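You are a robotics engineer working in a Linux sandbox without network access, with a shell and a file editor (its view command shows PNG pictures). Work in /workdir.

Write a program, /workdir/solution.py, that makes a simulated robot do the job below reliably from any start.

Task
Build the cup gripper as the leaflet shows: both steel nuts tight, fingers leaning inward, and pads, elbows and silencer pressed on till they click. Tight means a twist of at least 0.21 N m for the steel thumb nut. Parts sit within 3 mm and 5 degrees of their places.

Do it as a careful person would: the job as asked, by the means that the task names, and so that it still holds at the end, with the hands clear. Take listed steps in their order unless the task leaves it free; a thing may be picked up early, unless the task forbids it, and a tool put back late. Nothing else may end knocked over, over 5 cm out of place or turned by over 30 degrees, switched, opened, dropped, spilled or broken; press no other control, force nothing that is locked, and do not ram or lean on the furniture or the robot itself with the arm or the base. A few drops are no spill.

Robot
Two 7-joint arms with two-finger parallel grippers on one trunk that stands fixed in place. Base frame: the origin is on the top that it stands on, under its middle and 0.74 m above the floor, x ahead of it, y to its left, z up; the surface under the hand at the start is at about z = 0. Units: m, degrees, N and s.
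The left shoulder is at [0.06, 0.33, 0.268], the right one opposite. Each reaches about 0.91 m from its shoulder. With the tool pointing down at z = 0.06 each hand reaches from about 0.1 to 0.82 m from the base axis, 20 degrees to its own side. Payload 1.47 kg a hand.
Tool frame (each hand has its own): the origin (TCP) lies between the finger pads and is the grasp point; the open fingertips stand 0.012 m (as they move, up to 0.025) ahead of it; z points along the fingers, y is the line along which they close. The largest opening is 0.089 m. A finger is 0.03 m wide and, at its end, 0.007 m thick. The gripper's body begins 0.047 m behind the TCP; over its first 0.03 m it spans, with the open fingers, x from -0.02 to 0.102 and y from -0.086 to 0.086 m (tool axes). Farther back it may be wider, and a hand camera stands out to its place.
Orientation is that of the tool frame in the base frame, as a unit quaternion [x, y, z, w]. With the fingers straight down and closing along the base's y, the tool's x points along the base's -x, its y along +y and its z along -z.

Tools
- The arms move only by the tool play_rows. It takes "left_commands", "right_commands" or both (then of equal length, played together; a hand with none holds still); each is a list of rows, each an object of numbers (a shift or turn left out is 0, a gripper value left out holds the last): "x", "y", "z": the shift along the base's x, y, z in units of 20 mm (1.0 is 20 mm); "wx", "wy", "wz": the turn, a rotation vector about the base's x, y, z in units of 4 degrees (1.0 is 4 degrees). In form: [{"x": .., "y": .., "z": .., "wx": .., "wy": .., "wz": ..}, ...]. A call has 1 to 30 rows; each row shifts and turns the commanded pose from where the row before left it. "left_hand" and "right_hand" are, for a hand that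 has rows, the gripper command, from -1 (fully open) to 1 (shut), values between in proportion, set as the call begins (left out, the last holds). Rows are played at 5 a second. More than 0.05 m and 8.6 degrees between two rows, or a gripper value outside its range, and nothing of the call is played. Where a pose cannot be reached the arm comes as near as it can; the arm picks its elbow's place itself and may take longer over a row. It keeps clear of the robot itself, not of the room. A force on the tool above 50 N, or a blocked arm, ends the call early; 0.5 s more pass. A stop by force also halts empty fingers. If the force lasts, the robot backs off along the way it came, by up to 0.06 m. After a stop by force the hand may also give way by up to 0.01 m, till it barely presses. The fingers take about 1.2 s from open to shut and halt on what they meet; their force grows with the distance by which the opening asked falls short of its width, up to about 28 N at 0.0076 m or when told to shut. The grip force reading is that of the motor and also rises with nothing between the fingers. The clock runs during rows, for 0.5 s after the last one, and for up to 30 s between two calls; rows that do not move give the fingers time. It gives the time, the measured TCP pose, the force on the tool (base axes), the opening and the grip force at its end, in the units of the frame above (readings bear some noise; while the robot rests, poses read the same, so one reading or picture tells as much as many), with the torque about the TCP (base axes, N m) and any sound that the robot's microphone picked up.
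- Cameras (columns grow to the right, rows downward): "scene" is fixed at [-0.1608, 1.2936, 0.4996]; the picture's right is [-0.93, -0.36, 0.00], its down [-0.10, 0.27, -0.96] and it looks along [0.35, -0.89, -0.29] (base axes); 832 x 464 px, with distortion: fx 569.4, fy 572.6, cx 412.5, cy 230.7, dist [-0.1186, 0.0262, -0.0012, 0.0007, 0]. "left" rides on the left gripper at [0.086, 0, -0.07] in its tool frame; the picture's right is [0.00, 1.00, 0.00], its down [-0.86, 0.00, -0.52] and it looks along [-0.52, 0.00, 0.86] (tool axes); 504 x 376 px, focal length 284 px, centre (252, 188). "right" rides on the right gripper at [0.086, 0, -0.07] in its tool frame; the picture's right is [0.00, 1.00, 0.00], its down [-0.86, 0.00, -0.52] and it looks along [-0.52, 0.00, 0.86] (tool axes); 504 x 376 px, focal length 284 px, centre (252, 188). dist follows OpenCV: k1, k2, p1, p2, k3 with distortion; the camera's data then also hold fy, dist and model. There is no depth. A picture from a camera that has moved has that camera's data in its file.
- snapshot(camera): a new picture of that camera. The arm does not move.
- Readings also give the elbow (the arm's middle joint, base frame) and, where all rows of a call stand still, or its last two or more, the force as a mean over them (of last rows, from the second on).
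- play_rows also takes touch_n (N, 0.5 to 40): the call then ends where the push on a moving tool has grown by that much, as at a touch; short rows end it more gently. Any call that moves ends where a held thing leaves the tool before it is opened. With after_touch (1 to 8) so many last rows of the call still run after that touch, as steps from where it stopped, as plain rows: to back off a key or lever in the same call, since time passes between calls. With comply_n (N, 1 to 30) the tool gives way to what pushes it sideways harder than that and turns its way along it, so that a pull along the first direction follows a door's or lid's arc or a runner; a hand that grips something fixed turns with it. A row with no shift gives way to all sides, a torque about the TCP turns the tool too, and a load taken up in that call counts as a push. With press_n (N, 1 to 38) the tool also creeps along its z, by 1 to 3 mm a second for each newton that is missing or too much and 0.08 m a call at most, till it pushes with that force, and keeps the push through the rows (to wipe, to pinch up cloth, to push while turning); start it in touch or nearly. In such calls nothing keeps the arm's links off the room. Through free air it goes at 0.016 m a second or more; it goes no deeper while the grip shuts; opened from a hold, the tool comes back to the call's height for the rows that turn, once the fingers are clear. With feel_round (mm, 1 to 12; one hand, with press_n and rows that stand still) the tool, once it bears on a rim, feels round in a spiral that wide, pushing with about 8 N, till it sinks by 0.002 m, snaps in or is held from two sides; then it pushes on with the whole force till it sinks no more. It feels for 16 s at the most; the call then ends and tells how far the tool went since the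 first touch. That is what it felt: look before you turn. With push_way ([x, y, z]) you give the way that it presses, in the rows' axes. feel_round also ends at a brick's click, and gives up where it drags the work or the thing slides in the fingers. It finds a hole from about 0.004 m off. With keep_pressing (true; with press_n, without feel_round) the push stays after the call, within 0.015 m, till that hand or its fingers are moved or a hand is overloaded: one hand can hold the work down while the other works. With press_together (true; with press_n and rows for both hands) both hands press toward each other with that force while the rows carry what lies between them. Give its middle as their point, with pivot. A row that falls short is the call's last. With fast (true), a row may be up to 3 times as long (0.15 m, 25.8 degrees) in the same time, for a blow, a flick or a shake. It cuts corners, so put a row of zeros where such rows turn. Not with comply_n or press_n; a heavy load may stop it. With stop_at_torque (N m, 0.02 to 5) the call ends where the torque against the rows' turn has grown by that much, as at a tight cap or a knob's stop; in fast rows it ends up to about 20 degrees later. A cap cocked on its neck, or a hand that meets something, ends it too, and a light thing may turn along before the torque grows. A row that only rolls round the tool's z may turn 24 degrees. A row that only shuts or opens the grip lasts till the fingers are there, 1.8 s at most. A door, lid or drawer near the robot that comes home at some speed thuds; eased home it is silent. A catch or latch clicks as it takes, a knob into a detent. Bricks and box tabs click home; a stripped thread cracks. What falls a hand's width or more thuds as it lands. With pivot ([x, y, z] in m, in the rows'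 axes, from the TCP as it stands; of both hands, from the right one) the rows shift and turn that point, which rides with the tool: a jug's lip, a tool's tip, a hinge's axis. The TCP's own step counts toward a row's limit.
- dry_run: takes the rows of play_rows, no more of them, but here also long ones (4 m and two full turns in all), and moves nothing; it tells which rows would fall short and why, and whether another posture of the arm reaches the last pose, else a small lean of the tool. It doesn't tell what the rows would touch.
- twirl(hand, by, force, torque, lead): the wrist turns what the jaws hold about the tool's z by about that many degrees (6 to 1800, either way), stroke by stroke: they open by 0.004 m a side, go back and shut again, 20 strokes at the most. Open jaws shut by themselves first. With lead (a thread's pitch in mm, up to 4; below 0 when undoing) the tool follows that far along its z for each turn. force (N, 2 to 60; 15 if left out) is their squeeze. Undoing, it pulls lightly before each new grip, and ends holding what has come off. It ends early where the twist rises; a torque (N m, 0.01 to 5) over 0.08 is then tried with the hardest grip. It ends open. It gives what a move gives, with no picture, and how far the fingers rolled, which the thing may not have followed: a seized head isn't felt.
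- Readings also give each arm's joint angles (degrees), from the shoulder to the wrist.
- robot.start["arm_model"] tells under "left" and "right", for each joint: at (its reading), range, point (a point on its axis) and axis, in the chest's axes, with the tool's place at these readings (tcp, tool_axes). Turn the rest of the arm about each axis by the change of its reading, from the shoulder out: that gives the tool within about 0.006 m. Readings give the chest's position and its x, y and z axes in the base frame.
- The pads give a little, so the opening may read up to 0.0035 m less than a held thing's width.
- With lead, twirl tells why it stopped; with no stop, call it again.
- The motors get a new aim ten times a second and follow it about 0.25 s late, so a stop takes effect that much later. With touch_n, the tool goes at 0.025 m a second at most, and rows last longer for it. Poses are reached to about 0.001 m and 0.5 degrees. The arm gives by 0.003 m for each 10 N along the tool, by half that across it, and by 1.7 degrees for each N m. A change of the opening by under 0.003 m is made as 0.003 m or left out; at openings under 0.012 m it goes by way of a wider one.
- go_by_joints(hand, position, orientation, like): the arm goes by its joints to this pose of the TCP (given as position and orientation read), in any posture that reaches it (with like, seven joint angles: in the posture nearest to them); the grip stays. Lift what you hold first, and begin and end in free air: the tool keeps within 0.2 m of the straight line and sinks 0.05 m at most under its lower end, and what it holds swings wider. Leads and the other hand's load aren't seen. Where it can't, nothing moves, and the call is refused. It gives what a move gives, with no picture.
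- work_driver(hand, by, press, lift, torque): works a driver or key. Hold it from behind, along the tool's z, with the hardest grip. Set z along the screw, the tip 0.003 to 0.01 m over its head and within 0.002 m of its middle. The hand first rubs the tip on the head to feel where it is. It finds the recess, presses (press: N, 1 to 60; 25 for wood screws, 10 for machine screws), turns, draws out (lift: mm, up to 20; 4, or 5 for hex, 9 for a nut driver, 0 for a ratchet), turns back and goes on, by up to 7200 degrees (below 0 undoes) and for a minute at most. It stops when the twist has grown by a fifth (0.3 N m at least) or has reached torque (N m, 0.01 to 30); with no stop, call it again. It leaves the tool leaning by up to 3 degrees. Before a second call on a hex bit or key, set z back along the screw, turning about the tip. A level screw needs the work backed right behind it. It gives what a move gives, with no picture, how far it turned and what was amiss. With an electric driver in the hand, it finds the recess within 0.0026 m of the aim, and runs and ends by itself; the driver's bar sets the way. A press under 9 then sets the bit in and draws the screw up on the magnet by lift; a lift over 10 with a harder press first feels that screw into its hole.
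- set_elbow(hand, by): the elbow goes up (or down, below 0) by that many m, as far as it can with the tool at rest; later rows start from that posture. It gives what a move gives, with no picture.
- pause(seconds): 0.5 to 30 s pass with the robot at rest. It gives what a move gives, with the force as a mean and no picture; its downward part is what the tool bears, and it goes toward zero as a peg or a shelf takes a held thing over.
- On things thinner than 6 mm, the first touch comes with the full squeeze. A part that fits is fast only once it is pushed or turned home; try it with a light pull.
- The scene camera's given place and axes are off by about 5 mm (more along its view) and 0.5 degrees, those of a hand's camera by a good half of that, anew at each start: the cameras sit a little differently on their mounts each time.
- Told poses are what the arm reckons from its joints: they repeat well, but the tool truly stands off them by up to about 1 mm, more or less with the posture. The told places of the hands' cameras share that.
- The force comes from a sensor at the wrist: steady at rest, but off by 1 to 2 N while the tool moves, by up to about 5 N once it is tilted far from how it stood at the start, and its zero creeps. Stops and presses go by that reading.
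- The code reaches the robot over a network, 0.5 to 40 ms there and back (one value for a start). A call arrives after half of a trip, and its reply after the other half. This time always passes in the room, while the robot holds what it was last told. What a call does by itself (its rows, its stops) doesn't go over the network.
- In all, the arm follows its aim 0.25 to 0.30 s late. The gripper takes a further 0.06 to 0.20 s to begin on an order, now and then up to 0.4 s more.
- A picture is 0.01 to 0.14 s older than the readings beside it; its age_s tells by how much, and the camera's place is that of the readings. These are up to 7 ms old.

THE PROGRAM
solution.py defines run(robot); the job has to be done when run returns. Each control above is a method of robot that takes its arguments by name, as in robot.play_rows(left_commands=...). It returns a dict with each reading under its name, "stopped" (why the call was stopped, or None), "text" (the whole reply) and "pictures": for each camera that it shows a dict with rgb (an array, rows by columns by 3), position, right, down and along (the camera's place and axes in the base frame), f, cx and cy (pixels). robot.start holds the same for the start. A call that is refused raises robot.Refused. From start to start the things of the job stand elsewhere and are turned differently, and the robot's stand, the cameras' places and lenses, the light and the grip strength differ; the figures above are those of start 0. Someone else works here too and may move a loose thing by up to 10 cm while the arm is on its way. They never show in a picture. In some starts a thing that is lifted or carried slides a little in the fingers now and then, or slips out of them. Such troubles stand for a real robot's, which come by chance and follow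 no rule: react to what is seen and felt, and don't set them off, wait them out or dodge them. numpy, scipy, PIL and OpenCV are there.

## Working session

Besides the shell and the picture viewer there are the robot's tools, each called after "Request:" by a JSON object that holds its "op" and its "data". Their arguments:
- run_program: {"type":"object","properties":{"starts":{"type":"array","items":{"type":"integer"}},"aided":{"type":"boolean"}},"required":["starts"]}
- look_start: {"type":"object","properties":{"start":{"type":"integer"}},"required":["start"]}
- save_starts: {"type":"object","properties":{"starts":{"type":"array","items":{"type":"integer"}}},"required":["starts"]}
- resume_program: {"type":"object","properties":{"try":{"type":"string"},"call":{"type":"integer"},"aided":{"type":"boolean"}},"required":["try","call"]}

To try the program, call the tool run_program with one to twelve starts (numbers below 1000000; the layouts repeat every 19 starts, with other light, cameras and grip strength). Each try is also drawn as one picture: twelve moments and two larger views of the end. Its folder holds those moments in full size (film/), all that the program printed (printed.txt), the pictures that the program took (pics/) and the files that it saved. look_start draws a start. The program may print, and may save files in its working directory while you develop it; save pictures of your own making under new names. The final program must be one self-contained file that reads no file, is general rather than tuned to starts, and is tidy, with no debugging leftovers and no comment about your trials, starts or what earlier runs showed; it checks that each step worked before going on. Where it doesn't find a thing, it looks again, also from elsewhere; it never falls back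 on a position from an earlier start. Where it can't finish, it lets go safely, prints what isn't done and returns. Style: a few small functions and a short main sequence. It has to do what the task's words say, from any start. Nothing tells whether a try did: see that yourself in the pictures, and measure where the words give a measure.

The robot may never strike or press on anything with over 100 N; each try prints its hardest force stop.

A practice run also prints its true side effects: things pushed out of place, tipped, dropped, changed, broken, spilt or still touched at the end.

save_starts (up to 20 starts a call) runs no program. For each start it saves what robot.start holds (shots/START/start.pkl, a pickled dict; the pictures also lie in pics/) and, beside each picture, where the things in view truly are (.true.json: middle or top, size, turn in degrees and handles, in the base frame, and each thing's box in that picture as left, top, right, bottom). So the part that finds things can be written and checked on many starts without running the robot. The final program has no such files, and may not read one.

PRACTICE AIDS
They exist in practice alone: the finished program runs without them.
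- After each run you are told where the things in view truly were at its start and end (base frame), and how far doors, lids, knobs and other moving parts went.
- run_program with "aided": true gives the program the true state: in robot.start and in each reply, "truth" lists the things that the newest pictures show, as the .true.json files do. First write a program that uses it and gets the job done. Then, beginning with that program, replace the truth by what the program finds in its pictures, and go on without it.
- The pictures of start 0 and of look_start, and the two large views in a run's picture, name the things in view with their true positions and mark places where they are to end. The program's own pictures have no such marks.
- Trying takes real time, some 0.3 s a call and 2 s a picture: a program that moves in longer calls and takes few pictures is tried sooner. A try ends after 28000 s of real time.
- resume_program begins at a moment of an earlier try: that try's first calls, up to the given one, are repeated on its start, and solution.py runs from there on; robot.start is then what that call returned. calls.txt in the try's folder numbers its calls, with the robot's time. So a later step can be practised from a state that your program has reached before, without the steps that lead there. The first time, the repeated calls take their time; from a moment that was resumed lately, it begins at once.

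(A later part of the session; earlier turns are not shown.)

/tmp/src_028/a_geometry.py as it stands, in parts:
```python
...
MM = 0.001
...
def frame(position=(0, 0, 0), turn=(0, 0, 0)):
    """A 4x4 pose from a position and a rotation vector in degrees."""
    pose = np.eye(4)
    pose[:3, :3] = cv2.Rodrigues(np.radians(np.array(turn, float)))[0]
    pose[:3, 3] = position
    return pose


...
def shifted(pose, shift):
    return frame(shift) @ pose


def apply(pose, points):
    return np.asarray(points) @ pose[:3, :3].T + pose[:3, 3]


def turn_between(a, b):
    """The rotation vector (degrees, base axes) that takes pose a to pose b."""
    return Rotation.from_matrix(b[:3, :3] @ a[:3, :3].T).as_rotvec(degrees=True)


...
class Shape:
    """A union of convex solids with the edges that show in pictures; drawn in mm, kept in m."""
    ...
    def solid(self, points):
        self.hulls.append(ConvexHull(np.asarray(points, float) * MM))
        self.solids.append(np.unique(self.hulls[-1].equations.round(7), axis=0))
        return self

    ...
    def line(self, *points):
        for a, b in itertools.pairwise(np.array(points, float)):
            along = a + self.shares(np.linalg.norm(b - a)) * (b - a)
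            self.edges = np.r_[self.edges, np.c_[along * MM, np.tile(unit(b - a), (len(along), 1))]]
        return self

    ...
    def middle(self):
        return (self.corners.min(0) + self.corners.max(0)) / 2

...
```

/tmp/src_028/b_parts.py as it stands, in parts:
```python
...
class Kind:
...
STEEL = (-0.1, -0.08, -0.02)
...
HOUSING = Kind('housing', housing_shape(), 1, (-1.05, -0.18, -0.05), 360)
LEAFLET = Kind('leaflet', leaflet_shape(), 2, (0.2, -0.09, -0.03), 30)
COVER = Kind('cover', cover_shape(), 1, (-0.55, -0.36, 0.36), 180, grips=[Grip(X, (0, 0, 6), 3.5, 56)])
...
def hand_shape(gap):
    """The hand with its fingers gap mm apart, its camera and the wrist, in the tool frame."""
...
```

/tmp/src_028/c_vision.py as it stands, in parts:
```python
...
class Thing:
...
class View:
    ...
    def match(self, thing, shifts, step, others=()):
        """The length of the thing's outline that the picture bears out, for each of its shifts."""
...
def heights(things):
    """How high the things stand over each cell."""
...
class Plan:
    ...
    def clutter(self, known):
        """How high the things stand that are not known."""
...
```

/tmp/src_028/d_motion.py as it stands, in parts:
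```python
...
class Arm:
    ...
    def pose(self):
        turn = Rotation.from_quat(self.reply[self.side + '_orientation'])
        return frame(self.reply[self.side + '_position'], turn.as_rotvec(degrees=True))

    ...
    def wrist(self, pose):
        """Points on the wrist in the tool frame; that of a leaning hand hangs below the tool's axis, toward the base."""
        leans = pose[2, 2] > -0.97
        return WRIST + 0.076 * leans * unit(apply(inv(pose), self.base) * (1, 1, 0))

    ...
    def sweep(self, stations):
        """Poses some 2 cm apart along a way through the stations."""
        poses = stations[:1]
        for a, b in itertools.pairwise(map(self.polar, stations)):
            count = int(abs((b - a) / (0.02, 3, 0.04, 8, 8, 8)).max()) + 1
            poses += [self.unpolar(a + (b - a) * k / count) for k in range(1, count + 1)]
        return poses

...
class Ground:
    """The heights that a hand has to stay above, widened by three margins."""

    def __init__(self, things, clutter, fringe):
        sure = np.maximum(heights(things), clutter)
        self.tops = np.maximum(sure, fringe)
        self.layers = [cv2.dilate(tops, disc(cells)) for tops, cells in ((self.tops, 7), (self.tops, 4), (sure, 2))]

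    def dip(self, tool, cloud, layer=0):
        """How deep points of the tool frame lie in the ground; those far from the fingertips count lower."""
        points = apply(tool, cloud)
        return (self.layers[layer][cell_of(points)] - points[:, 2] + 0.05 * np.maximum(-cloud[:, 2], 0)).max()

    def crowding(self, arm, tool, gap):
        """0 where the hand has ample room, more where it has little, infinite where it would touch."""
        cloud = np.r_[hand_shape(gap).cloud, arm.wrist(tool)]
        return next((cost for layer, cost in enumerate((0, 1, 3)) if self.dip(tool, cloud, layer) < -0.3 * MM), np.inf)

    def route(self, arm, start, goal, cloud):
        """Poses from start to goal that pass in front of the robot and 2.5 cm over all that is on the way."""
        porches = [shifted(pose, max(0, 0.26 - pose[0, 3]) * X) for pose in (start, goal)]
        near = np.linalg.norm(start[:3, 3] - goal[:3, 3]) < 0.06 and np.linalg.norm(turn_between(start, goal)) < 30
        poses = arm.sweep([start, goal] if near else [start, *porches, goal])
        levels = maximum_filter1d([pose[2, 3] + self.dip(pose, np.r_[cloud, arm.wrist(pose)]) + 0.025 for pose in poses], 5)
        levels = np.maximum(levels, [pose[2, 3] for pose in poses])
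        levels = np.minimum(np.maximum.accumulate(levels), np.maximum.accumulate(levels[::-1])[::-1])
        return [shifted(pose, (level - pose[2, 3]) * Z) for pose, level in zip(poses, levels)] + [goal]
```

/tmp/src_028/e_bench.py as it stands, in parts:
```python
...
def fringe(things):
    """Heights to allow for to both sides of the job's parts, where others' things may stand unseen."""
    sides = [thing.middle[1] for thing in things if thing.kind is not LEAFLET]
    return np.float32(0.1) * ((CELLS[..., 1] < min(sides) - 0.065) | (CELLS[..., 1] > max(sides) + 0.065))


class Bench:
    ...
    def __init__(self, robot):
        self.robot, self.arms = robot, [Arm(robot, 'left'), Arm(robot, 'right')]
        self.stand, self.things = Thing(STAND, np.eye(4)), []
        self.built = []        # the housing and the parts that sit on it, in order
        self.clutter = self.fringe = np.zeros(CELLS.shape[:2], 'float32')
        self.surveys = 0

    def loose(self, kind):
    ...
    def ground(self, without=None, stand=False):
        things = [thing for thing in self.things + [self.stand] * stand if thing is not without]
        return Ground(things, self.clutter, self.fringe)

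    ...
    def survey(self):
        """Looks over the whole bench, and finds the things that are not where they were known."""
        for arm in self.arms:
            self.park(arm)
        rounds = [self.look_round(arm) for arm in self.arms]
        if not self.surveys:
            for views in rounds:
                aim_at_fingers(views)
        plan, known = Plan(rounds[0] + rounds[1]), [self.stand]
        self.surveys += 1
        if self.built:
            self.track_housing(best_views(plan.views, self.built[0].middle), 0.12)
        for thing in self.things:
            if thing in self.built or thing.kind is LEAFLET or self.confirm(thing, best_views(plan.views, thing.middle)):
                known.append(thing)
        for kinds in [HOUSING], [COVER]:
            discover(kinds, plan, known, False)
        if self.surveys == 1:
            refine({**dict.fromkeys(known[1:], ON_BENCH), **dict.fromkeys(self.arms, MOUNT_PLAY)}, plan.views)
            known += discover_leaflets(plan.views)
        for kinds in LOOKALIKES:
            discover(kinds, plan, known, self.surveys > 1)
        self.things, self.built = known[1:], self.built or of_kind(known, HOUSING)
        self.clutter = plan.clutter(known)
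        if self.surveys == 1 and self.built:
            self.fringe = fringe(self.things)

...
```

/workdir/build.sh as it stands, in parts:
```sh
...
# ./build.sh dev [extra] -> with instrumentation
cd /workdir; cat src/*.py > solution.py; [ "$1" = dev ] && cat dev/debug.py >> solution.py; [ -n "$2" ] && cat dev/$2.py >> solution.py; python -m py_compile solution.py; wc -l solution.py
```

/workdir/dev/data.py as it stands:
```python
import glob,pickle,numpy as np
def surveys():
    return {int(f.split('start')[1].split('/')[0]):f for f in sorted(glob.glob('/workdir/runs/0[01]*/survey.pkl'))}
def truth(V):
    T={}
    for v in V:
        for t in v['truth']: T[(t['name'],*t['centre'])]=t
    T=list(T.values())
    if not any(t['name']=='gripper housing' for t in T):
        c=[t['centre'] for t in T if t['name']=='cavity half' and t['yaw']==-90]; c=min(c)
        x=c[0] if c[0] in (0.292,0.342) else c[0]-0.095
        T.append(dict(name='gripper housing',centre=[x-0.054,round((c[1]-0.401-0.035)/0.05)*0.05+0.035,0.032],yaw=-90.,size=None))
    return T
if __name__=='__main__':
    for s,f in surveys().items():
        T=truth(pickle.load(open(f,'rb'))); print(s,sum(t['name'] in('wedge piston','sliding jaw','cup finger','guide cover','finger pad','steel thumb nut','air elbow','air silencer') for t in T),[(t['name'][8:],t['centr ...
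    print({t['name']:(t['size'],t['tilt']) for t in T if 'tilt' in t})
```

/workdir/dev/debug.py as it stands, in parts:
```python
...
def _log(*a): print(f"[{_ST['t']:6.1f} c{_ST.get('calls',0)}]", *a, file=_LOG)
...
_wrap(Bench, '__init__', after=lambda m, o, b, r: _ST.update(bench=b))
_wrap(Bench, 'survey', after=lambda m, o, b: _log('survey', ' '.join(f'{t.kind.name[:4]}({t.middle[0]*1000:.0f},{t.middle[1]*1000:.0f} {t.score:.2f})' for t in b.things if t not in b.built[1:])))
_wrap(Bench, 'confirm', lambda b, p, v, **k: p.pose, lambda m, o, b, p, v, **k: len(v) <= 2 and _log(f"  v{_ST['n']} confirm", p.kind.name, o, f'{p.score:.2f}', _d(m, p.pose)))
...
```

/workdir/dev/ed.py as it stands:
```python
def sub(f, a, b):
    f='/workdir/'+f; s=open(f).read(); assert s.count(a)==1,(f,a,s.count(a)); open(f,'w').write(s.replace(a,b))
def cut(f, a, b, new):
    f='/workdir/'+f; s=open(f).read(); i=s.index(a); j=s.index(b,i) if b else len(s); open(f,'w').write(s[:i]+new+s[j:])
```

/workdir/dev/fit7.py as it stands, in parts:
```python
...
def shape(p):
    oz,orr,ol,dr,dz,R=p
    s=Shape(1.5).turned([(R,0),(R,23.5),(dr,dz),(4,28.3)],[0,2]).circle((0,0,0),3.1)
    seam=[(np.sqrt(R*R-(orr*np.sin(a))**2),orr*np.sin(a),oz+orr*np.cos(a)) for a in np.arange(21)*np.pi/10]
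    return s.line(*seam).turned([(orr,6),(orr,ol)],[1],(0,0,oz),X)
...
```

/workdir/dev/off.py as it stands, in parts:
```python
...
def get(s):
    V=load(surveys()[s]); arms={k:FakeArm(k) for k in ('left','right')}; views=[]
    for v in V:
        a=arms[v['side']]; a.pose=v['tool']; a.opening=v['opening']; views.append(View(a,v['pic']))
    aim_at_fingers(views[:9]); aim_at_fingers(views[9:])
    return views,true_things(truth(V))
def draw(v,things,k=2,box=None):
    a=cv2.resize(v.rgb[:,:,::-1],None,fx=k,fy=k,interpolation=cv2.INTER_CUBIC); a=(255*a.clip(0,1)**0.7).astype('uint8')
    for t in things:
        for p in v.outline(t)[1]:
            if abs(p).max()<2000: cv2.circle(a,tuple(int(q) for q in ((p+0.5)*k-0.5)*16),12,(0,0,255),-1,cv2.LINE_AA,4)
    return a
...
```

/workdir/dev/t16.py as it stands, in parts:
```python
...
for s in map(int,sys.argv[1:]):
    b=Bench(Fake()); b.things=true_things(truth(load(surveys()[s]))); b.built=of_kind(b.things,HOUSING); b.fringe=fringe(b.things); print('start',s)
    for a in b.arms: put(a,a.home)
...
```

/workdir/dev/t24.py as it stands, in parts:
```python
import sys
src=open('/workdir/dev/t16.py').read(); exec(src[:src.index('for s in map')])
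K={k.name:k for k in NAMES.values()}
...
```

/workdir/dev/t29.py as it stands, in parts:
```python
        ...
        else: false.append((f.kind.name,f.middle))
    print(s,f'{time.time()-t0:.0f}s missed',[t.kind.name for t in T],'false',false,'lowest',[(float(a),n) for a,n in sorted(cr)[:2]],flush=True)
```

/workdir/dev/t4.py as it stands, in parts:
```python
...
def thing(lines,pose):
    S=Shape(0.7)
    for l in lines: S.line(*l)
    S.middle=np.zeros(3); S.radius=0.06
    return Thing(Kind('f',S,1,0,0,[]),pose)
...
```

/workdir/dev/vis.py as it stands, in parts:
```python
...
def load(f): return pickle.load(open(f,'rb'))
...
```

Request:
{"op": "run_program", "data": {"starts": [64,77,78,92,94,96,98,110]}}

```text
start 64: the program ran to its end; ended at 1912 s after 888 calls; force stops 0; side effects: none; picture: runs/028_start64/film.png
truly, at the start (base frame, m): wedge piston middle [0.255, 0.111, 0.024], turned -114.0 degrees; sliding jaw middle [0.156, -0.166, 0.021], turned 43.0 degrees; cup finger middle [0.337, -0.364, 0.038], turned 2.0 degrees; sliding jaw middle [0.179, -0.29, 0.021], turned 2.0 degrees; cup finger middle [0.277, -0.32, 0.038], turned -17.0 degrees; guide cover middle [0.426, -0.151, 0.006], turned -89.0 degrees; finger pad middle [0.246, -0.266, 0.013], turned -80.0 degrees; finger pad middle [0.226, -0.432, 0.013], turned -5.0 degrees; steel thumb nut middle [0.442, -0.418, 0.011], turned 92.0 degrees; air elbow middle [0.406, 0.094, 0.007], turned -168.0 degrees; steel thumb nut middle [0.306, -0.457, 0.011], turned 52.0 degrees; air elbow middle [0.193, -0.014, 0.007], turned -161.0 degrees; cavity half middle [0.342, 0.287, 0.044], turned -90.0 degrees; cavity half middle [0.437, 0.287, 0.044], turned -90.0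 degrees; cavity half middle [0.342, 0.362, 0.044], turned 90.0 degrees; cavity half middle [0.437, 0.362, 0.044], turned 90.0 degrees
truly, at the end (base frame, m): sliding jaw middle [0.307, -0.155, 0.045], turned -90.0 degrees; cup finger middle [0.307, -0.157, 0.092], turned -90.0 degrees; sliding jaw middle [0.307, -0.073, 0.045], turned 90.0 degrees; cup finger middle [0.307, -0.07, 0.092], turned 91.0 degrees; guide cover middle [0.307, -0.114, 0.042], turned -90.0 degrees; finger pad middle [0.307, -0.149, 0.125], turned -140.0 degrees; finger pad middle [0.307, -0.079, 0.125], turned -152.0 degrees; steel thumb nut middle [0.307, -0.215, 0.058], turned 82.0 degrees; air elbow middle [0.253, -0.163, 0.03], turned -89.0 degrees; steel thumb nut middle [0.307, -0.015, 0.058], turned 142.0 degrees; air elbow middle [0.253, -0.067, 0.03], turned -90.0 degrees; air silencer middle [0.257, -0.115, 0.034], turned 121.0 degrees; core pin middle [0.407, 0.575, 0.072], turned -90.0 degrees; core pin middle [0.407, 0.525, 0.072], turned -90.0 degrees; mould base middle [0.282, 0.55, 0.082], turned -90.0 degrees; guide bush middle [0.407, 0.475, 0.05], turned -90.0 degrees
left nut: stopped in row 23 (right hand): the held thing left the tool; the commanded pose is now the measured one
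silencer: stopped in row 28 (left hand): the held thing left the tool; the commanded pose is now the measured one
right finger: stopped in row 11 (right hand): the held thing left the tool; the commanded pose is now the measured one
left finger: stopped in row 6 (right hand): the held thing left the tool; the commanded pose is now the measured one
The gripper is built.

start 77: the program ran to its end; ended at 1430 s after 674 calls; force stops 0; side effects: none; picture: runs/028_start77/film.png
truly, at the start (base frame, m): wedge piston middle [0.149, 0.175, 0.024], turned 129.0 degrees; sliding jaw middle [0.218, 0.325, 0.021], turned 68.0 degrees; cup finger middle [0.436, -0.086, 0.038], turned 178.0 degrees; sliding jaw middle [0.246, -0.097, 0.021], turned -54.0 degrees; cup finger middle [0.301, -0.275, 0.038], turned -4.0 degrees; guide cover middle [0.399, 0.071, 0.006], turned 79.0 degrees; finger pad middle [0.199, -0.202, 0.013], turned 102.0 degrees; finger pad middle [0.086, 0.05, 0.013], turned -64.0 degrees; steel thumb nut middle [0.132, 0.063, 0.011], turned -178.0 degrees; air elbow middle [0.295, 0.288, 0.007], turned -176.0 degrees; steel thumb nut middle [0.353, -0.164, 0.011], turned 55.0 degrees; air elbow middle [0.418, 0.307, 0.007], turned -87.0 degrees; air silencer middle [0.366, 0.335, 0.01], turned -43.0 degrees; cavity half middle [0.437, 0.536, 0.044], turned -90.0 degrees; cavity half middle [0.342, 0.536, 0.044], turned -90.0 degrees; cavity half middle [0.437, 0.612, 0.044], turned 90.0 degrees
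truly, at the end (base frame, m): wedge piston middle [0.307, 0.135, 0.03], turned 129.0 degrees; sliding jaw middle [0.307, 0.175, 0.045], turned 90.0 degrees; cup finger middle [0.307, 0.093, 0.092], turned -90.0 degrees; sliding jaw middle [0.307, 0.095, 0.045], turned -90.0 degrees; cup finger middle [0.307, 0.178, 0.092], turned 91.0 degrees; guide cover middle [0.307, 0.135, 0.042], turned 90.0 degrees; finger pad middle [0.307, 0.101, 0.125], turned 102.0 degrees; finger pad middle [0.307, 0.17, 0.125], turned -16.0 degrees; steel thumb nut middle [0.307, 0.235, 0.058], turned -154.0 degrees; air elbow middle [0.253, 0.183, 0.03], turned -90.0 degrees; steel thumb nut middle [0.307, 0.035, 0.058], turned 62.0 degrees; air elbow middle [0.253, 0.087, 0.03], turned -90.0 degrees; air silencer middle [0.257, 0.135, 0.034], turned -131.0 degrees; cavity half middle [0.342, 0.612, 0.044], turned 90.0 degrees; cavity half middle [0.342, 0.536, 0.044], turned -90.0 degrees; sprue bush middle [0.252, 0.625, 0.015], turned -90.0 degrees
The gripper is built.

start 78: the program ran to its end; ended at 1252 s after 597 calls; force stops 0; side effects: none; picture: runs/028_start78/film.png
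truly, at the start (base frame, m): wedge piston middle [0.317, -0.025, 0.024], turned 110.0 degrees; sliding jaw middle [0.319, -0.76, 0.021], turned -14.0 degrees; cup finger middle [0.44, -0.57, 0.038], turned 93.0 degrees; sliding jaw middle [0.103, -0.55, 0.021], turned -139.0 degrees; cup finger middle [0.243, -0.573, 0.038], turned 72.0 degrees; guide cover middle [0.406, -0.255, 0.006], turned -80.0 degrees; finger pad middle [0.138, -0.671, 0.013], turned -157.0 degrees; finger pad middle [0.376, -0.626, 0.013], turned 67.0 degrees; steel thumb nut middle [0.189, -0.289, 0.011], turned -146.0 degrees; air elbow middle [0.117, -0.195, 0.007], turned -42.0 degrees; steel thumb nut middle [0.13, -0.479, 0.011], turned 18.0 degrees; air elbow middle [0.456, -0.085, 0.007], turned -97.0 degrees; air silencer middle [0.183, -0.132, 0.01], turned 100.0 degrees; cavity half middle [0.437, 0.086, 0.044], turned -90.0 degrees; cavity half middle [0.342, 0.086, 0.044], turned -90.0 degrees; cavity half middle [0.437, 0.162, 0.044], turned 90.0 degrees
truly, at the end (base frame, m): wedge piston middle [0.307, -0.315, 0.03], turned -9.0 degrees; sliding jaw middle [0.307, -0.274, 0.045], turned 90.0 degrees; cup finger middle [0.307, -0.358, 0.092], turned -90.0 degrees; sliding jaw middle [0.307, -0.356, 0.045], turned -90.0 degrees; cup finger middle [0.307, -0.272, 0.092], turned 90.0 degrees; guide cover middle [0.307, -0.315, 0.042], turned -90.0 degrees; finger pad middle [0.307, -0.28, 0.125], turned -65.0 degrees; finger pad middle [0.307, -0.349, 0.125], turned 113.0 degrees; steel thumb nut middle [0.307, -0.215, 0.058], turned 146.0 degrees; air elbow middle [0.253, -0.267, 0.03], turned -90.0 degrees; steel thumb nut middle [0.307, -0.415, 0.058], turned 25.0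 degrees; air elbow middle [0.253, -0.363, 0.03], turned -91.0 degrees; air silencer middle [0.257, -0.315, 0.034], turned 75.0 degrees; core pin middle [0.407, 0.375, 0.072], turned -90.0 degrees; core pin middle [0.407, 0.325, 0.072], turned -90.0 degrees; mould base middle [0.282, 0.35, 0.082], turned -90.0 degrees
The gripper is built.

start 92: the program ran to its end; ended at 1884 s after 930 calls; force stops 3, the hardest at 52 N; side effects: none; picture: runs/028_start92/film.png
truly, at the start (base frame, m): wedge piston middle [0.187, 0.278, 0.024], turned 150.0 degrees; sliding jaw middle [0.106, 0.067, 0.021], turned -69.0 degrees; cup finger middle [0.341, -0.059, 0.038], turned -133.0 degrees; sliding jaw middle [0.103, -0.046, 0.021], turned -4.0 degrees; cup finger middle [0.253, -0.308, 0.038], turned -108.0 degrees; guide cover middle [0.392, 0.118, 0.006], turned -98.0 degrees; finger pad middle [0.336, -0.28, 0.013], turned 125.0 degrees; finger pad middle [0.555, -0.299, 0.013], turned -178.0 degrees; steel thumb nut middle [0.157, -0.208, 0.011], turned 176.0 degrees; air elbow middle [0.301, 0.287, 0.007], turned 162.0 degrees; steel thumb nut middle [0.225, -0.412, 0.011], turned 6.0 degrees; air elbow middle [0.153, 0.159, 0.007], turned 107.0 degrees; air silencer middle [0.084, 0.216, 0.01], turned 67.0 degrees; gripper leaflet middle [0.565, 0.035, 0.133], turned -90.0 degrees; cavity half middle [0.387, 0.436, 0.044], turned -90.0 degrees; cavity half middle [0.292, 0.436, 0.044], turned -90.0 degrees
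truly, at the end (base frame, m): wedge piston middle [0.257, 0.035, 0.03], turned -149.0 degrees; sliding jaw middle [0.257, -0.005, 0.045], turned -90.0 degrees; cup finger middle [0.257, -0.008, 0.092], turned -89.0 degrees; sliding jaw middle [0.257, 0.076, 0.045], turned 90.0 degrees; cup finger middle [0.257, 0.079, 0.092], turned 90.0 degrees; guide cover middle [0.257, 0.035, 0.042], turned -90.0 degrees; finger pad middle [0.257, 0.0, 0.125], turned -174.0 degrees; finger pad middle [0.257, 0.07, 0.125], turned 30.0 degrees; steel thumb nut middle [0.257, -0.065, 0.058], turned 169.0 degrees; air elbow middle [0.203, -0.013, 0.03], turned -89.0 degrees; steel thumb nut middle [0.257, 0.135, 0.058], turned 29.0 degrees; air elbow middle [0.203, 0.083, 0.03], turned -90.0 degrees; air silencer middle [0.207, 0.035, 0.034], turned -101.0 degrees; core pin middle [0.357, 0.675, 0.072], turned -90.0 degrees; guide bush middle [0.357, 0.625, 0.05], turned -90.0 degrees; core pin middle [0.357, 0.725, 0.072], turned -90.0 degrees
right pad: the pad is not where it was
right pad: stopped in row 20 (right hand): the force on the tool passed its limit at 50 N (the readings are from after the stop); the commanded pose is now the measured one
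left pad: stopped in row 24 (right hand): the force on the tool passed its limit at 52 N (the readings are from after the stop); the commanded pose is now the measured one
left pad: stopped in row 21 (left hand): the force on the tool passed its limit at 50 N (the readings are from after the stop); the commanded pose is now the measured one
The gripper is built.

start 94: the program ran to its end; ended at 1598 s after 728 calls; force stops 0; side effects: none; picture: runs/028_start94/film.png
truly, at the start (base frame, m): wedge piston middle [0.309, 0.317, 0.024], turned 97.0 degrees; sliding jaw middle [0.215, -0.284, 0.021], turned -60.0 degrees; cup finger middle [0.297, -0.375, 0.038], turned 40.0 degrees; sliding jaw middle [0.237, -0.143, 0.021], turned -43.0 degrees; cup finger middle [0.38, -0.193, 0.038], turned 32.0 degrees; guide cover middle [0.407, 0.0, 0.006], turned -83.0 degrees; finger pad middle [0.285, -0.219, 0.013], turned 111.0 degrees; finger pad middle [0.343, -0.267, 0.013], turned 166.0 degrees; steel thumb nut middle [0.158, -0.117, 0.011], turned 7.0 degrees; air elbow middle [0.128, 0.056, 0.007], turned 12.0 degrees; steel thumb nut middle [0.449, -0.227, 0.011], turned -54.0 degrees; air elbow middle [0.165, 0.111, 0.007], turned 128.0 degrees; air silencer middle [0.41, 0.158, 0.01], turned 57.0 degrees; gripper leaflet middle [0.586, 0.096, 0.133], turned -87.0 degrees; cavity half middle [0.437, 0.437, 0.044], turned -90.0 degrees; cavity half middle [0.342, 0.437, 0.044], turned -90.0 degrees
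truly, at the end (base frame, m): wedge piston middle [0.307, 0.035, 0.03], turned 80.0 degrees; sliding jaw middle [0.307, 0.076, 0.045], turned 90.0 degrees; cup finger middle [0.307, 0.079, 0.092], turned 90.0 degrees; sliding jaw middle [0.307, -0.006, 0.045], turned -90.0 degrees; cup finger middle [0.307, -0.009, 0.092], turned -90.0 degrees; guide cover middle [0.307, 0.034, 0.042], turned -90.0 degrees; finger pad middle [0.307, 0.07, 0.125], turned 124.0 degrees; finger pad middle [0.307, 0.0, 0.125], turned -146.0 degrees; steel thumb nut middle [0.307, -0.065, 0.058], turned -28.0 degrees; air elbow middle [0.253, -0.013, 0.03], turned -91.0 degrees; steel thumb nut middle [0.307, 0.135, 0.058], turned -16.0 degrees; air elbow middle [0.253, 0.083, 0.03], turned -90.0 degrees; air silencer middle [0.257, 0.035, 0.034], turned -56.0 degrees; guide bush middle [0.407, 0.625, 0.05], turned -90.0 degrees; cavity half middle [0.342, 0.512, 0.044], turned 90.0 degrees; sprue bush middle [0.252, 0.525, 0.015], turned -90.0 degrees
right jaw: stopped in row 5 (left hand): the held thing left the tool; the commanded pose is now the measured one
right elbow: the right arm fell short of its aim
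The gripper is built.

start 96: the program ran to its end; ended at 1406 s after 664 calls; force stops 0; side effects: none; picture: runs/028_start96/film.png
truly, at the start (base frame, m): wedge piston middle [0.149, 0.175, 0.024], turned 129.0 degrees; sliding jaw middle [0.218, 0.325, 0.021], turned 68.0 degrees; cup finger middle [0.436, -0.086, 0.038], turned 178.0 degrees; sliding jaw middle [0.246, -0.097, 0.021], turned -54.0 degrees; cup finger middle [0.301, -0.275, 0.038], turned -4.0 degrees; guide cover middle [0.399, 0.071, 0.006], turned 79.0 degrees; finger pad middle [0.199, -0.202, 0.013], turned 102.0 degrees; steel thumb nut middle [0.132, 0.063, 0.011], turned -178.0 degrees; air elbow middle [0.295, 0.288, 0.007], turned -176.0 degrees; steel thumb nut middle [0.353, -0.164, 0.011], turned 55.0 degrees; air elbow middle [0.418, 0.307, 0.007], turned -87.0 degrees; air silencer middle [0.366, 0.335, 0.01], turned -43.0 degrees; gripper leaflet middle [0.586, 0.154, 0.133], turned -87.0 degrees; cavity half middle [0.342, 0.536, 0.044], turned -90.0 degrees; cavity half middle [0.437, 0.536, 0.044], turned -90.0 degrees; gripper housing middle [0.288, 0.135, 0.032], turned -90.0 degrees
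truly, at the end (base frame, m): wedge piston middle [0.307, 0.135, 0.03], turned 130.0 degrees; sliding jaw middle [0.307, 0.094, 0.045], turned -90.0 degrees; cup finger middle [0.307, 0.092, 0.092], turned -89.0 degrees; sliding jaw middle [0.307, 0.175, 0.045], turned 90.0 degrees; cup finger middle [0.307, 0.178, 0.092], turned 91.0 degrees; guide cover middle [0.307, 0.135, 0.042], turned 89.0 degrees; finger pad middle [0.307, 0.1, 0.125], turned 103.0 degrees; finger pad middle [0.307, 0.169, 0.125], turned -18.0 degrees; steel thumb nut middle [0.307, 0.235, 0.058], turned 161.0 degrees; air elbow middle [0.253, 0.183, 0.03], turned -91.0 degrees; steel thumb nut middle [0.307, 0.035, 0.058], turned 62.0 degrees; air elbow middle [0.253, 0.087, 0.03], turned -90.0 degrees; air silencer middle [0.257, 0.135, 0.034], turned -136.0 degrees; cavity half middle [0.342, 0.536, 0.044], turned -90.0 degrees; cavity half middle [0.437, 0.612, 0.044], turned 90.0 degrees; cavity half middle [0.437, 0.536, 0.044], turned -90.0 degrees
The gripper is built.

start 98: the program ran to its end; ended at 1913 s after 901 calls; force stops 0; side effects: none; picture: runs/028_start98/film.png
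truly, at the start (base frame, m): wedge piston middle [0.274, 0.233, 0.024], turned 55.0 degrees; sliding jaw middle [0.152, -0.221, 0.021], turned 142.0 degrees; cup finger middle [0.271, -0.173, 0.038], turned -81.0 degrees; sliding jaw middle [0.262, -0.278, 0.021], turned 62.0 degrees; cup finger middle [0.411, -0.276, 0.038], turned -118.0 degrees; guide cover middle [0.384, 0.021, 0.006], turned 97.0 degrees; finger pad middle [0.164, -0.117, 0.013], turned -85.0 degrees; finger pad middle [0.157, -0.04, 0.013], turned -145.0 degrees; steel thumb nut middle [0.398, -0.173, 0.011], turned 113.0 degrees; air elbow middle [0.163, 0.226, 0.007], turned -72.0 degrees; steel thumb nut middle [0.168, -0.342, 0.011], turned -105.0 degrees; air elbow middle [0.155, 0.113, 0.007], turned -35.0 degrees; air silencer middle [0.39, 0.257, 0.01], turned 51.0 degrees; cavity half middle [0.387, 0.436, 0.044], turned -90.0 degrees; gripper leaflet middle [0.563, -0.131, 0.133], turned -88.0 degrees; cavity half middle [0.387, 0.512, 0.044], turned 90.0 degrees
truly, at the end (base frame, m): wedge piston middle [0.257, 0.035, 0.03], turned 40.0 degrees; sliding jaw middle [0.258, 0.074, 0.045], turned 90.0 degrees; cup finger middle [0.257, 0.077, 0.092], turned 90.0 degrees; sliding jaw middle [0.257, -0.006, 0.045], turned -90.0 degrees; cup finger middle [0.257, -0.008, 0.092], turned -90.0 degrees; guide cover middle [0.257, 0.035, 0.042], turned 90.0 degrees; finger pad middle [0.257, 0.001, 0.125], turned -82.0 degrees; finger pad middle [0.257, 0.068, 0.125], turned -99.0 degrees; steel thumb nut middle [0.257, -0.065, 0.058], turned 119.0 degrees; air elbow middle [0.203, 0.083, 0.03], turned -90.0 degrees; steel thumb nut middle [0.257, 0.135, 0.058], turned -22.0 degrees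; air elbow middle [0.203, -0.013, 0.03], turned -90.0 degrees; air silencer middle [0.207, 0.035, 0.034], turned -154.0 degrees; core pin middle [0.357, 0.675, 0.072], turned -90.0 degrees; guide bush middle [0.357, 0.625, 0.05], turned -90.0 degrees; core pin middle [0.357, 0.725, 0.072], turned -90.0 degrees
silencer: stopped in row 7 (left hand): the held thing left the tool; the commanded pose is now the measured one
left elbow: the left arm fell short of its aim
left elbow: stopped in row 12 (left hand): the held thing left the tool; the commanded pose is now the measured one
left elbow: stopped in row 22 (left hand): the held thing left the tool; the commanded pose is now the measured one
The gripper is built.

start 110: the program ran to its end; ended at 1323 s after 617 calls; force stops 0; side effects: none; picture: runs/028_start110/film.png
truly, at the start (base frame, m): wedge piston middle [0.374, 0.3, 0.024], turned 42.0 degrees; sliding jaw middle [0.348, -0.366, 0.021], turned 55.0 degrees; cup finger middle [0.487, -0.229, 0.038], turned -3.0 degrees; sliding jaw middle [0.17, -0.161, 0.021], turned -57.0 degrees; cup finger middle [0.555, -0.288, 0.038], turned -135.0 degrees; guide cover middle [0.441, 0.01, 0.006], turned -85.0 degrees; finger pad middle [0.359, -0.303, 0.013], turned 168.0 degrees; finger pad middle [0.413, -0.187, 0.013], turned -40.0 degrees; air elbow middle [0.28, 0.225, 0.007], turned 7.0 degrees; steel thumb nut middle [0.193, -0.251, 0.011], turned 84.0 degrees; air elbow middle [0.371, 0.017, 0.007], turned -106.0 degrees; air silencer middle [0.362, 0.197, 0.01], turned -2.0 degrees; gripper housing middle [0.288, 0.035, 0.032], turned -90.0 degrees; gripper leaflet middle [0.608, 0.066, 0.133], turned -85.0 degrees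; cavity half middle [0.437, 0.436, 0.044], turned -90.0 degrees; cavity half middle [0.342, 0.436, 0.044], turned -90.0 degrees
truly, at the end (base frame, m): sliding jaw middle [0.306, -0.006, 0.045], turned -90.0 degrees; cup finger middle [0.306, 0.078, 0.092], turned 90.0 degrees; sliding jaw middle [0.307, 0.075, 0.045], turned 90.0 degrees; cup finger middle [0.306, -0.009, 0.092], turned -89.0 degrees; guide cover middle [0.306, 0.035, 0.042], turned -90.0 degrees; finger pad middle [0.306, 0.069, 0.125], turned -132.0 degrees; finger pad middle [0.306, 0.0, 0.125], turned -11.0 degrees; steel thumb nut middle [0.306, -0.065, 0.058], turned -9.0 degrees; air elbow middle [0.252, -0.013, 0.03], turned -90.0 degrees; steel thumb nut middle [0.307, 0.135, 0.058], turned 90.0 degrees; air elbow middle [0.253, 0.083, 0.03], turned -90.0 degrees; air silencer middle [0.256, 0.035, 0.034], turned -33.0 degrees; core pin middle [0.407, 0.675, 0.072], turned -90.0 degrees; guide bush middle [0.407, 0.625, 0.05], turned -90.0 degrees; cavity half middle [0.342, 0.512, 0.044], turned 90.0 degrees; core pin middle [0.407, 0.725, 0.072], turned -90.0 degrees
The gripper is built.
```

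```bash
cd /workdir; sed -n '/===== right pad/,$p' runs/028_start92/log.txt | grep -v "is_on\|load 0\|seat \|touch_n\|press_n\|housing 0" | sed 's/  */ /g' | cut -c1-215 | head -30
```

```text
[1379.3 c648] ===== right pad
[1389.6 c653] move pad [ 554.5 -299.2 12.3] right FINAL w22 pitch 0 skew 0 cost 1.0 pick [495.5 3.6 33.3 -4.1 0. 0. ] place [385.3 59.3 146.1 0.5 0. 0. ] 0s 2 dry
[1396.5 c657] v63 confirm pad False 0.02 [-17.1 -4.7 9.9] [ 65.1 71.7 -64.5]
[1396.5 c657] TROUBLE in pick_up the pad is not where it was
[1485.3 c705] survey hous(238,35 0.63) leaf(565,35 0.90) pad(336,-280 0.69) pad(641,-280 0.73)
[1485.3 c707] move pad [ 641. -280.1 12.1] right FINAL w22 pitch 0 skew 0 cost 1.1 pick [583.2 4.9 33. 9.6 0. 0. ] place [385.4 59.2 146.3 -14.2 0.2 0.1] 0s 2 dry
[1495.2 c710] play_rows {} pos [ 597.4 -382. 137.5] F [0.0, 0.3, -0.7] open 0.0355 | stopped in row 20 (right hand): the force on the tool passed its limit at 50 N (the readings are from after the stop); the command
[1495.2 c710] TROUBLE in pick_up stopped in row 20 (right hand): the force on the tool passed its limit at 50 N (the readings are from after the stop); the commanded pose is now the measured one
[1582.2 c758] survey hous(238,35 0.55) leaf(565,35 0.90) pad(336,-279 0.71) pad(641,-280 0.64)
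[1582.2 c760] move pad [ 336. -279.5 12.1] right FINAL w22 pitch 0 skew 0 cost 1.1 pick [280.6 10.4 33.1 -10.9 0. 0. ] place [385.7 59.3 146.6 0.8 0.1 0.1] 0s 2 dry
[1593.5 c764] v100 confirm pad True 0.37 [ 0.6 -0.2 0.3] [ 0. -0. -0.]
[1602.0 c771] picked True opening 20.0 [ 12 -21 -2 166 -1 35 12] elbow
[1620.8 c784] release [ 0.9 -0.8 0.2] [ 40 -11 19 143 5 47 -4] elbow
[1624.2 c788] done True right pad 0.45 [ 0.9 -0.2 1.6] 
[1624.2 c788] ===== left pad
[1624.2 c790] move pad [ 641. -280.2 12.1] right FINAL w22 pitch 0 skew 0 cost 4.1 pick [583.1 4.9 33. 39.6 -0. 0. ] place [444. 63.9 146.4 -3.8 0.1 -0.1] 0s 2 dry
[1631.3 c793] play_rows {} pos [ 629.4 -250. 285.5] F [0.0, -0.8, -0.5] open 0.0366 | stopped in row 24 (right hand): the force on the tool passed its limit at 52 N (the readings are from after the stop); the comman
[1631.3 c793] TROUBLE in pick_up stopped in row 24 (right hand): the force on the tool passed its limit at 52 N (the readings are from after the stop); the commanded pose is now the measured one
[1719.2 c841] survey hous(238,36 0.56) leaf(565,35 0.90) pad(641,-280 0.68)
[1719.2 c843] move pad [ 641.5 -279.5 12.1] left stage [ 416. -378. 0.] up=True w22 pitch 55 skew 0 cost 6.3 pick [835.1 -46.6 34.7 31.2 28.5 -47.1] place [784. -63.3 34.6 3.3 3.2 -54.9] 2s 2 dry
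[1730.5 c846] play_rows {} pos [644.8 373.7 274.6] F [1.0, 1.2, 0.5] open 0.0363 | stopped in row 21 (left hand): the force on the tool passed its limit at 50 N (the readings are from after the stop); the commanded 
[1730.5 c846] TROUBLE in pick_up stopped in row 21 (left hand): the force on the tool passed its limit at 50 N (the readings are from after the stop); the commanded pose is now the measured one
[1818.8 c894] survey hous(238,35 0.61) leaf(565,35 0.90) pad(641,-280 0.67)
[1818.8 c896] move pad [ 641.1 -280. 12.3] right FINAL w22 pitch 0 skew 0 cost 9.9 pick [ 583.2 4.9 33.3 -170.4 0. -0. ] place [444.4 63.7 146.7 -3.6 0.3 -0.1] 2s 2 dry
[1831.5 c900] v139 confirm pad True 0.34 [-0.4 -0.4 -0. ] [ 0. 0. -0.]
[1840.0 c907] picked True opening 20.0 [ 8 31 -4 100 3 49 169] elbow
[1851.3 c910] SEEK housing
[1866.5 c921] release [1.5 1.7 0.7] [ 32 2 32 130 -2 48 6] elbow
[1869.8 c925] done True left pad 0.29 [0.7 0.8 0.6] 
```

```bash
cd /workdir && python - <<'EOF'
import cv2,numpy as np,pickle
a=cv2.imread('shots/0/pics/000_scene.png') if 1 else None
import glob
f=sorted(glob.glob('runs/028_start92/film/*')); print(len(f),f[-1])
b=cv2.imread(f[-3]); 
v=[cv2.cvtColor(pickle.load(open(f'runs/028_start92/v{n:03d}.pkl','rb'))['pic']['rgb'],cv2.COLOR_RGB2BGR) for n in (63,75)]
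top=cv2.resize(b,(1008,int(b.shape[0]*1008/b.shape[1])))
cv2.imwrite('m1.png',np.vstack([top,np.hstack(v)]))
EOF
```

```text
12 runs/028_start92/film/11_1884s.png
```

View /workdir/m1.png

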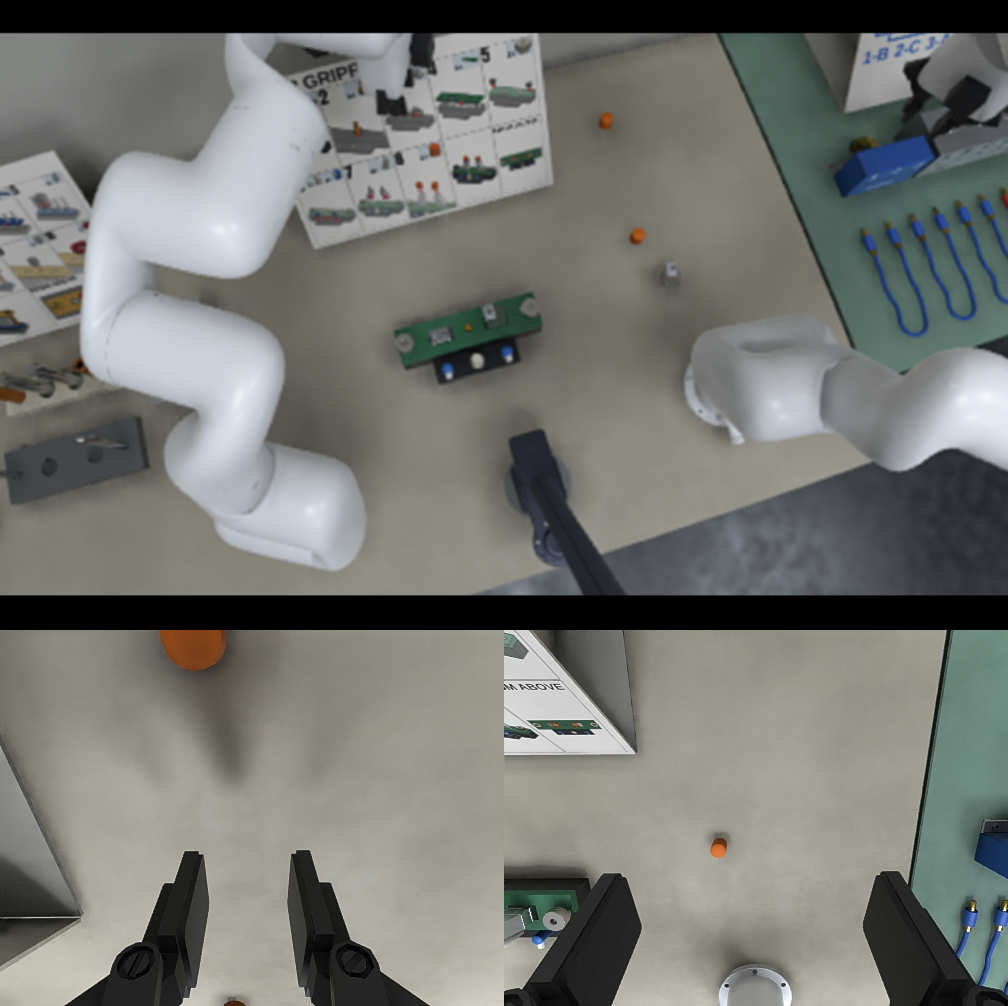

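```bash
cd /workdir && cat > dev/t34.py <<'EOF'
from off import *
xs=np.arange(0.55,1.0,0.004)
for s in list(surveys()):
    V,T=get(s); wall=Thing(Kind('wall',Shape(20).line((0,-900,0),(0,900,0)).solid(np.r_[np.eye(3),-np.eye(3)]),1,STEEL,0),frame((0.7,0,0)))
    m=sum(v.match(wall,np.outer(xs-0.7,X),0.004) for v in V)
    o=[i for i in np.argsort(-m) if m[i]==m[max(0,i-4):i+5].max()][:3]
    print(s,'H',[round(t.pose[0,3],3) for t in T if t.kind is HOUSING][0],'L',[float(round(t.middle[0],3)) for t in T if t.kind is LEAFLET],[(float(round(xs[i],3)),float(round(m[i],2))) for i in o])
    if s==35:
        A=[]
        for v in (V[7],V[16]):
            wall.pose=frame((xs[o[0]],0,0)); A.append(draw(v,[wall],1))
        cv2.imwrite('/workdir/m1.png',np.hstack(A))
EOF
cd dev; OMP_NUM_THREADS=1 python t34.py
```

```text
0 H 0.307 L [0.592] [(0.742, 0.48), (0.946, 0.0), (0.95, 0.0)]
2 H 0.307 L [0.59] [(0.778, 0.07), (0.738, 0.05), (0.662, 0.02)]
20 H 0.307 L [0.586] [(0.738, 0.46), (0.958, 0.0), (0.962, 0.0)]
22 H 0.257 L [0.563] [(0.69, 0.9), (0.91, 0.01), (0.958, 0.0)]
23 H 0.307 L [0.624] [(0.738, 0.22), (0.942, 0.0), (0.958, 0.0)]
24 H 0.307 L [0.61] [(0.742, 0.52), (0.958, 0.0), (0.954, 0.0)]
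25 H 0.257 L [0.57] [(0.69, 1.31), (0.882, 0.01), (0.886, 0.01)]
26 H 0.307 L [0.614] [(0.742, 0.27), (0.858, 0.01), (0.894, 0.01)]
27 H 0.257 L [0.563] [(0.69, 0.62), (0.946, 0.0), (0.95, 0.0)]
28 H 0.257 L [0.565] [(0.69, 1.06), (0.906, 0.02), (0.978, 0.0)]
29 H 0.257 L [0.565] [(0.69, 0.79), (0.886, 0.01), (0.954, 0.0)]
30 H 0.257 L [0.57] [(0.69, 1.07), (0.89, 0.01), (0.95, 0.0)]
31 H 0.307 L [0.611] [(0.738, 0.41), (0.786, 0.02), (0.958, 0.0)]
32 H 0.257 L [0.526] [(0.69, 0.89), (0.846, 0.05), (0.95, 0.0)]
33 H 0.307 L [0.621] [(0.742, 0.24), (0.946, 0.0), (0.958, 0.0)]
34 H 0.307 L [0.608] [(0.742, 0.47), (0.95, 0.0), (0.954, 0.0)]
35 H 0.257 L [0.565] [(0.69, 0.76), (0.942, 0.0), (0.946, 0.0)]
36 H 0.307 L [0.613] [(0.738, 0.35), (0.95, 0.0), (0.954, 0.0)]
37 H 0.307 L [0.586] [(0.742, 0.3), (0.946, 0.0), (0.95, 0.0)]
```

View /workdir/m1.png

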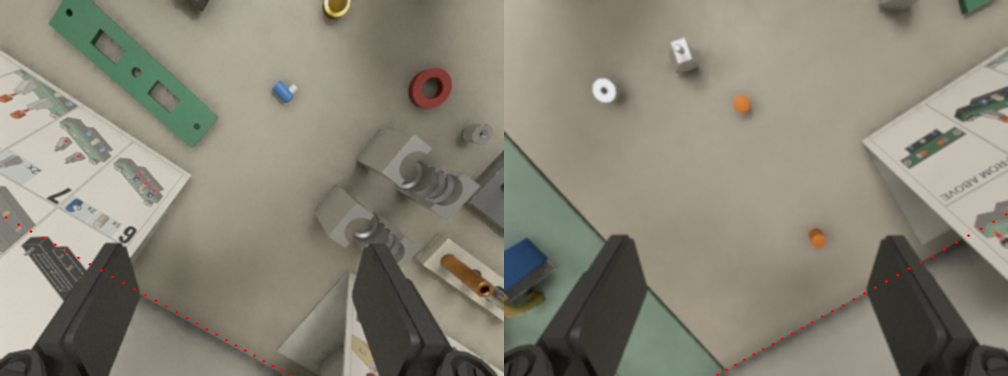

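```bash
cd /workdir && cat > /tmp/e10.py <<'EOF'
exec(open('/workdir/dev/ed.py').read())
sub('src/b_parts.py', "LEAFLET = Kind(", "BENCH_EDGE = Kind('edge', Shape(20).line((0, -900, 0), (0, 900, 0)).solid(np.r_[np.eye(3), -np.eye(3)]), 1, STEEL, 0)\nLEAFLET = Kind(")
open('/workdir/src/c_vision.py','a').write('''

def discover_wall(views, things):
    """How far ahead the bench ends at the wall; where that does not show, how far the things on it reach."""
    known = max((apply(thing.pose, thing.kind.shape.corners)[:, 0].max() for thing in things))
    shifts = np.outer(np.arange(0, 0.4, 0.004), X)
    matches = sum(view.match(Thing(BENCH_EDGE, frame(known * X)), shifts, 0.004) for view in views)
    return known + shifts[matches.argmax(), 0] * (matches.max() > 0.15)
''')
f='src/d_motion.py'
sub(f, '''    """The heights that a hand has to stay above, widened by three margins."""

    def __init__(self, things, clutter, fringe):
        sure = np.maximum(heights(things), clutter)
        self.tops = np.maximum(sure, fringe)
''', '''    """The heights that a hand has to stay above, widened by three margins, and the wall that it has to stay before."""

    def __init__(self, things, clutter, fringe, wall):
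        sure = np.maximum(heights(things), clutter)
        self.tops, self.wall = np.maximum(sure, fringe), wall
''')
cut(f, "    def crowding(self", None, '''    def overreach(self, tool, cloud):
        return max(0, apply(tool, cloud)[:, 0].max() - self.wall)

    def crowding(self, arm, tool, gap):
        """0 where the hand has ample room, more where it has little, infinite where it would touch."""
        cloud = np.r_[hand_shape(gap).cloud, arm.wrist(tool)]
        if self.overreach(tool, cloud):
            return np.inf
        return next((cost for layer, cost in enumerate((0, 1, 3)) if self.dip(tool, cloud, layer) < -0.3 * MM), np.inf)

    def route(self, arm, start, goal, cloud):
        """Poses from start to goal that pass between the robot and the wall, and 2.5 cm over all that is on the way."""
        porches = [shifted(pose, max(0, 0.26 - pose[0, 3]) * X) for pose in (start, goal)]
        near = np.linalg.norm(start[:3, 3] - goal[:3, 3]) < 0.06 and np.linalg.norm(turn_between(start, goal)) < 30
        poses = arm.sweep([start, goal] if near else [start, *porches, goal])
        clouds = [np.r_[cloud, arm.wrist(pose)] for pose in poses]
        poses = [shifted(pose, -self.overreach(pose, points) * X) for pose, points in zip(poses, clouds)]
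        levels = maximum_filter1d([pose[2, 3] + self.dip(pose, points) + 0.025 for pose, points in zip(poses, clouds)], 5)
        levels = np.maximum(levels, [pose[2, 3] for pose in poses])
        levels = np.minimum(np.maximum.accumulate(levels), np.maximum.accumulate(levels[::-1])[::-1])
        return [shifted(pose, (level - pose[2, 3]) * Z) for pose, level in zip(poses, levels)] + [goal]
''')
f='src/e_bench.py'
sub(f, "return Ground(things, self.clutter, self.fringe)", "return Ground(things, self.clutter, self.fringe, self.wall)")
sub(f, "        self.surveys = 0\n", "        self.surveys, self.wall = 0, np.inf\n")
sub(f, "        self.clutter = plan.clutter(known)\n", "        self.clutter, self.wall = plan.clutter(known), discover_wall(plan.views, known)\n")
sub('dev/debug.py', "_log('survey', ", "_log('survey', f'wall {b.wall:.3f}', ")
sub('dev/t29.py', "print(s,f'{time.time()-t0:.0f}s missed'", "print(s,f'{b.wall:.3f} missed'")
sub('dev/t16.py', "b.fringe=fringe(b.things);", "b.fringe=fringe(b.things); b.wall=b.built[0].pose[0,3]+0.433-0.05*(s==2);")
EOF
python /tmp/e10.py; export OMP_NUM_THREADS=1 OPENBLAS_NUM_THREADS=1; (python dev/t29.py 0 > /tmp/a.txt 2>&1 & python dev/t29.py 1 > /tmp/b.txt 2>&1; wait); cat /tmp/a.txt /tmp/b.txt | cut -c1-200 | awk '{printf "%s %s %s %s | ", $1,$2,$4,$6}'; python - <<'EOF'
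import cv2,numpy as np,glob
f=sorted(glob.glob('/workdir/shots/*/pics/000_scene.png')); print(len(f))
A=[cv2.resize(cv2.imread(x),(624,348)) for x in (f[0],f[len(f)//2],f[-1],f[len(f)//3])]
cv2.imwrite('/workdir/m1.png',np.vstack([np.hstack(A[:2]),np.hstack(A[2:])]))
EOF
```

```text
0 0.739 [] [] | 20 0.740 [] [] | 23 0.739 [] [] | 25 0.688 [] [] | 27 0.689 [] [] | 29 0.690 [] [] | 31 0.742 [] [] | 33 0.739 [] [] | 35 0.690 [] [] | 37 0.740 [] [] | 2 0.703 [] [] | 22 0.691 [] [] | 24 0.738 [] [] | 26 0.739 ['leaflet'] [] | 28 0.692 [] [] | 30 0.691 [] [] | 32 0.689 [] [] | 34 0.743 [] [] | 36 0.740 [] [] | 19
```

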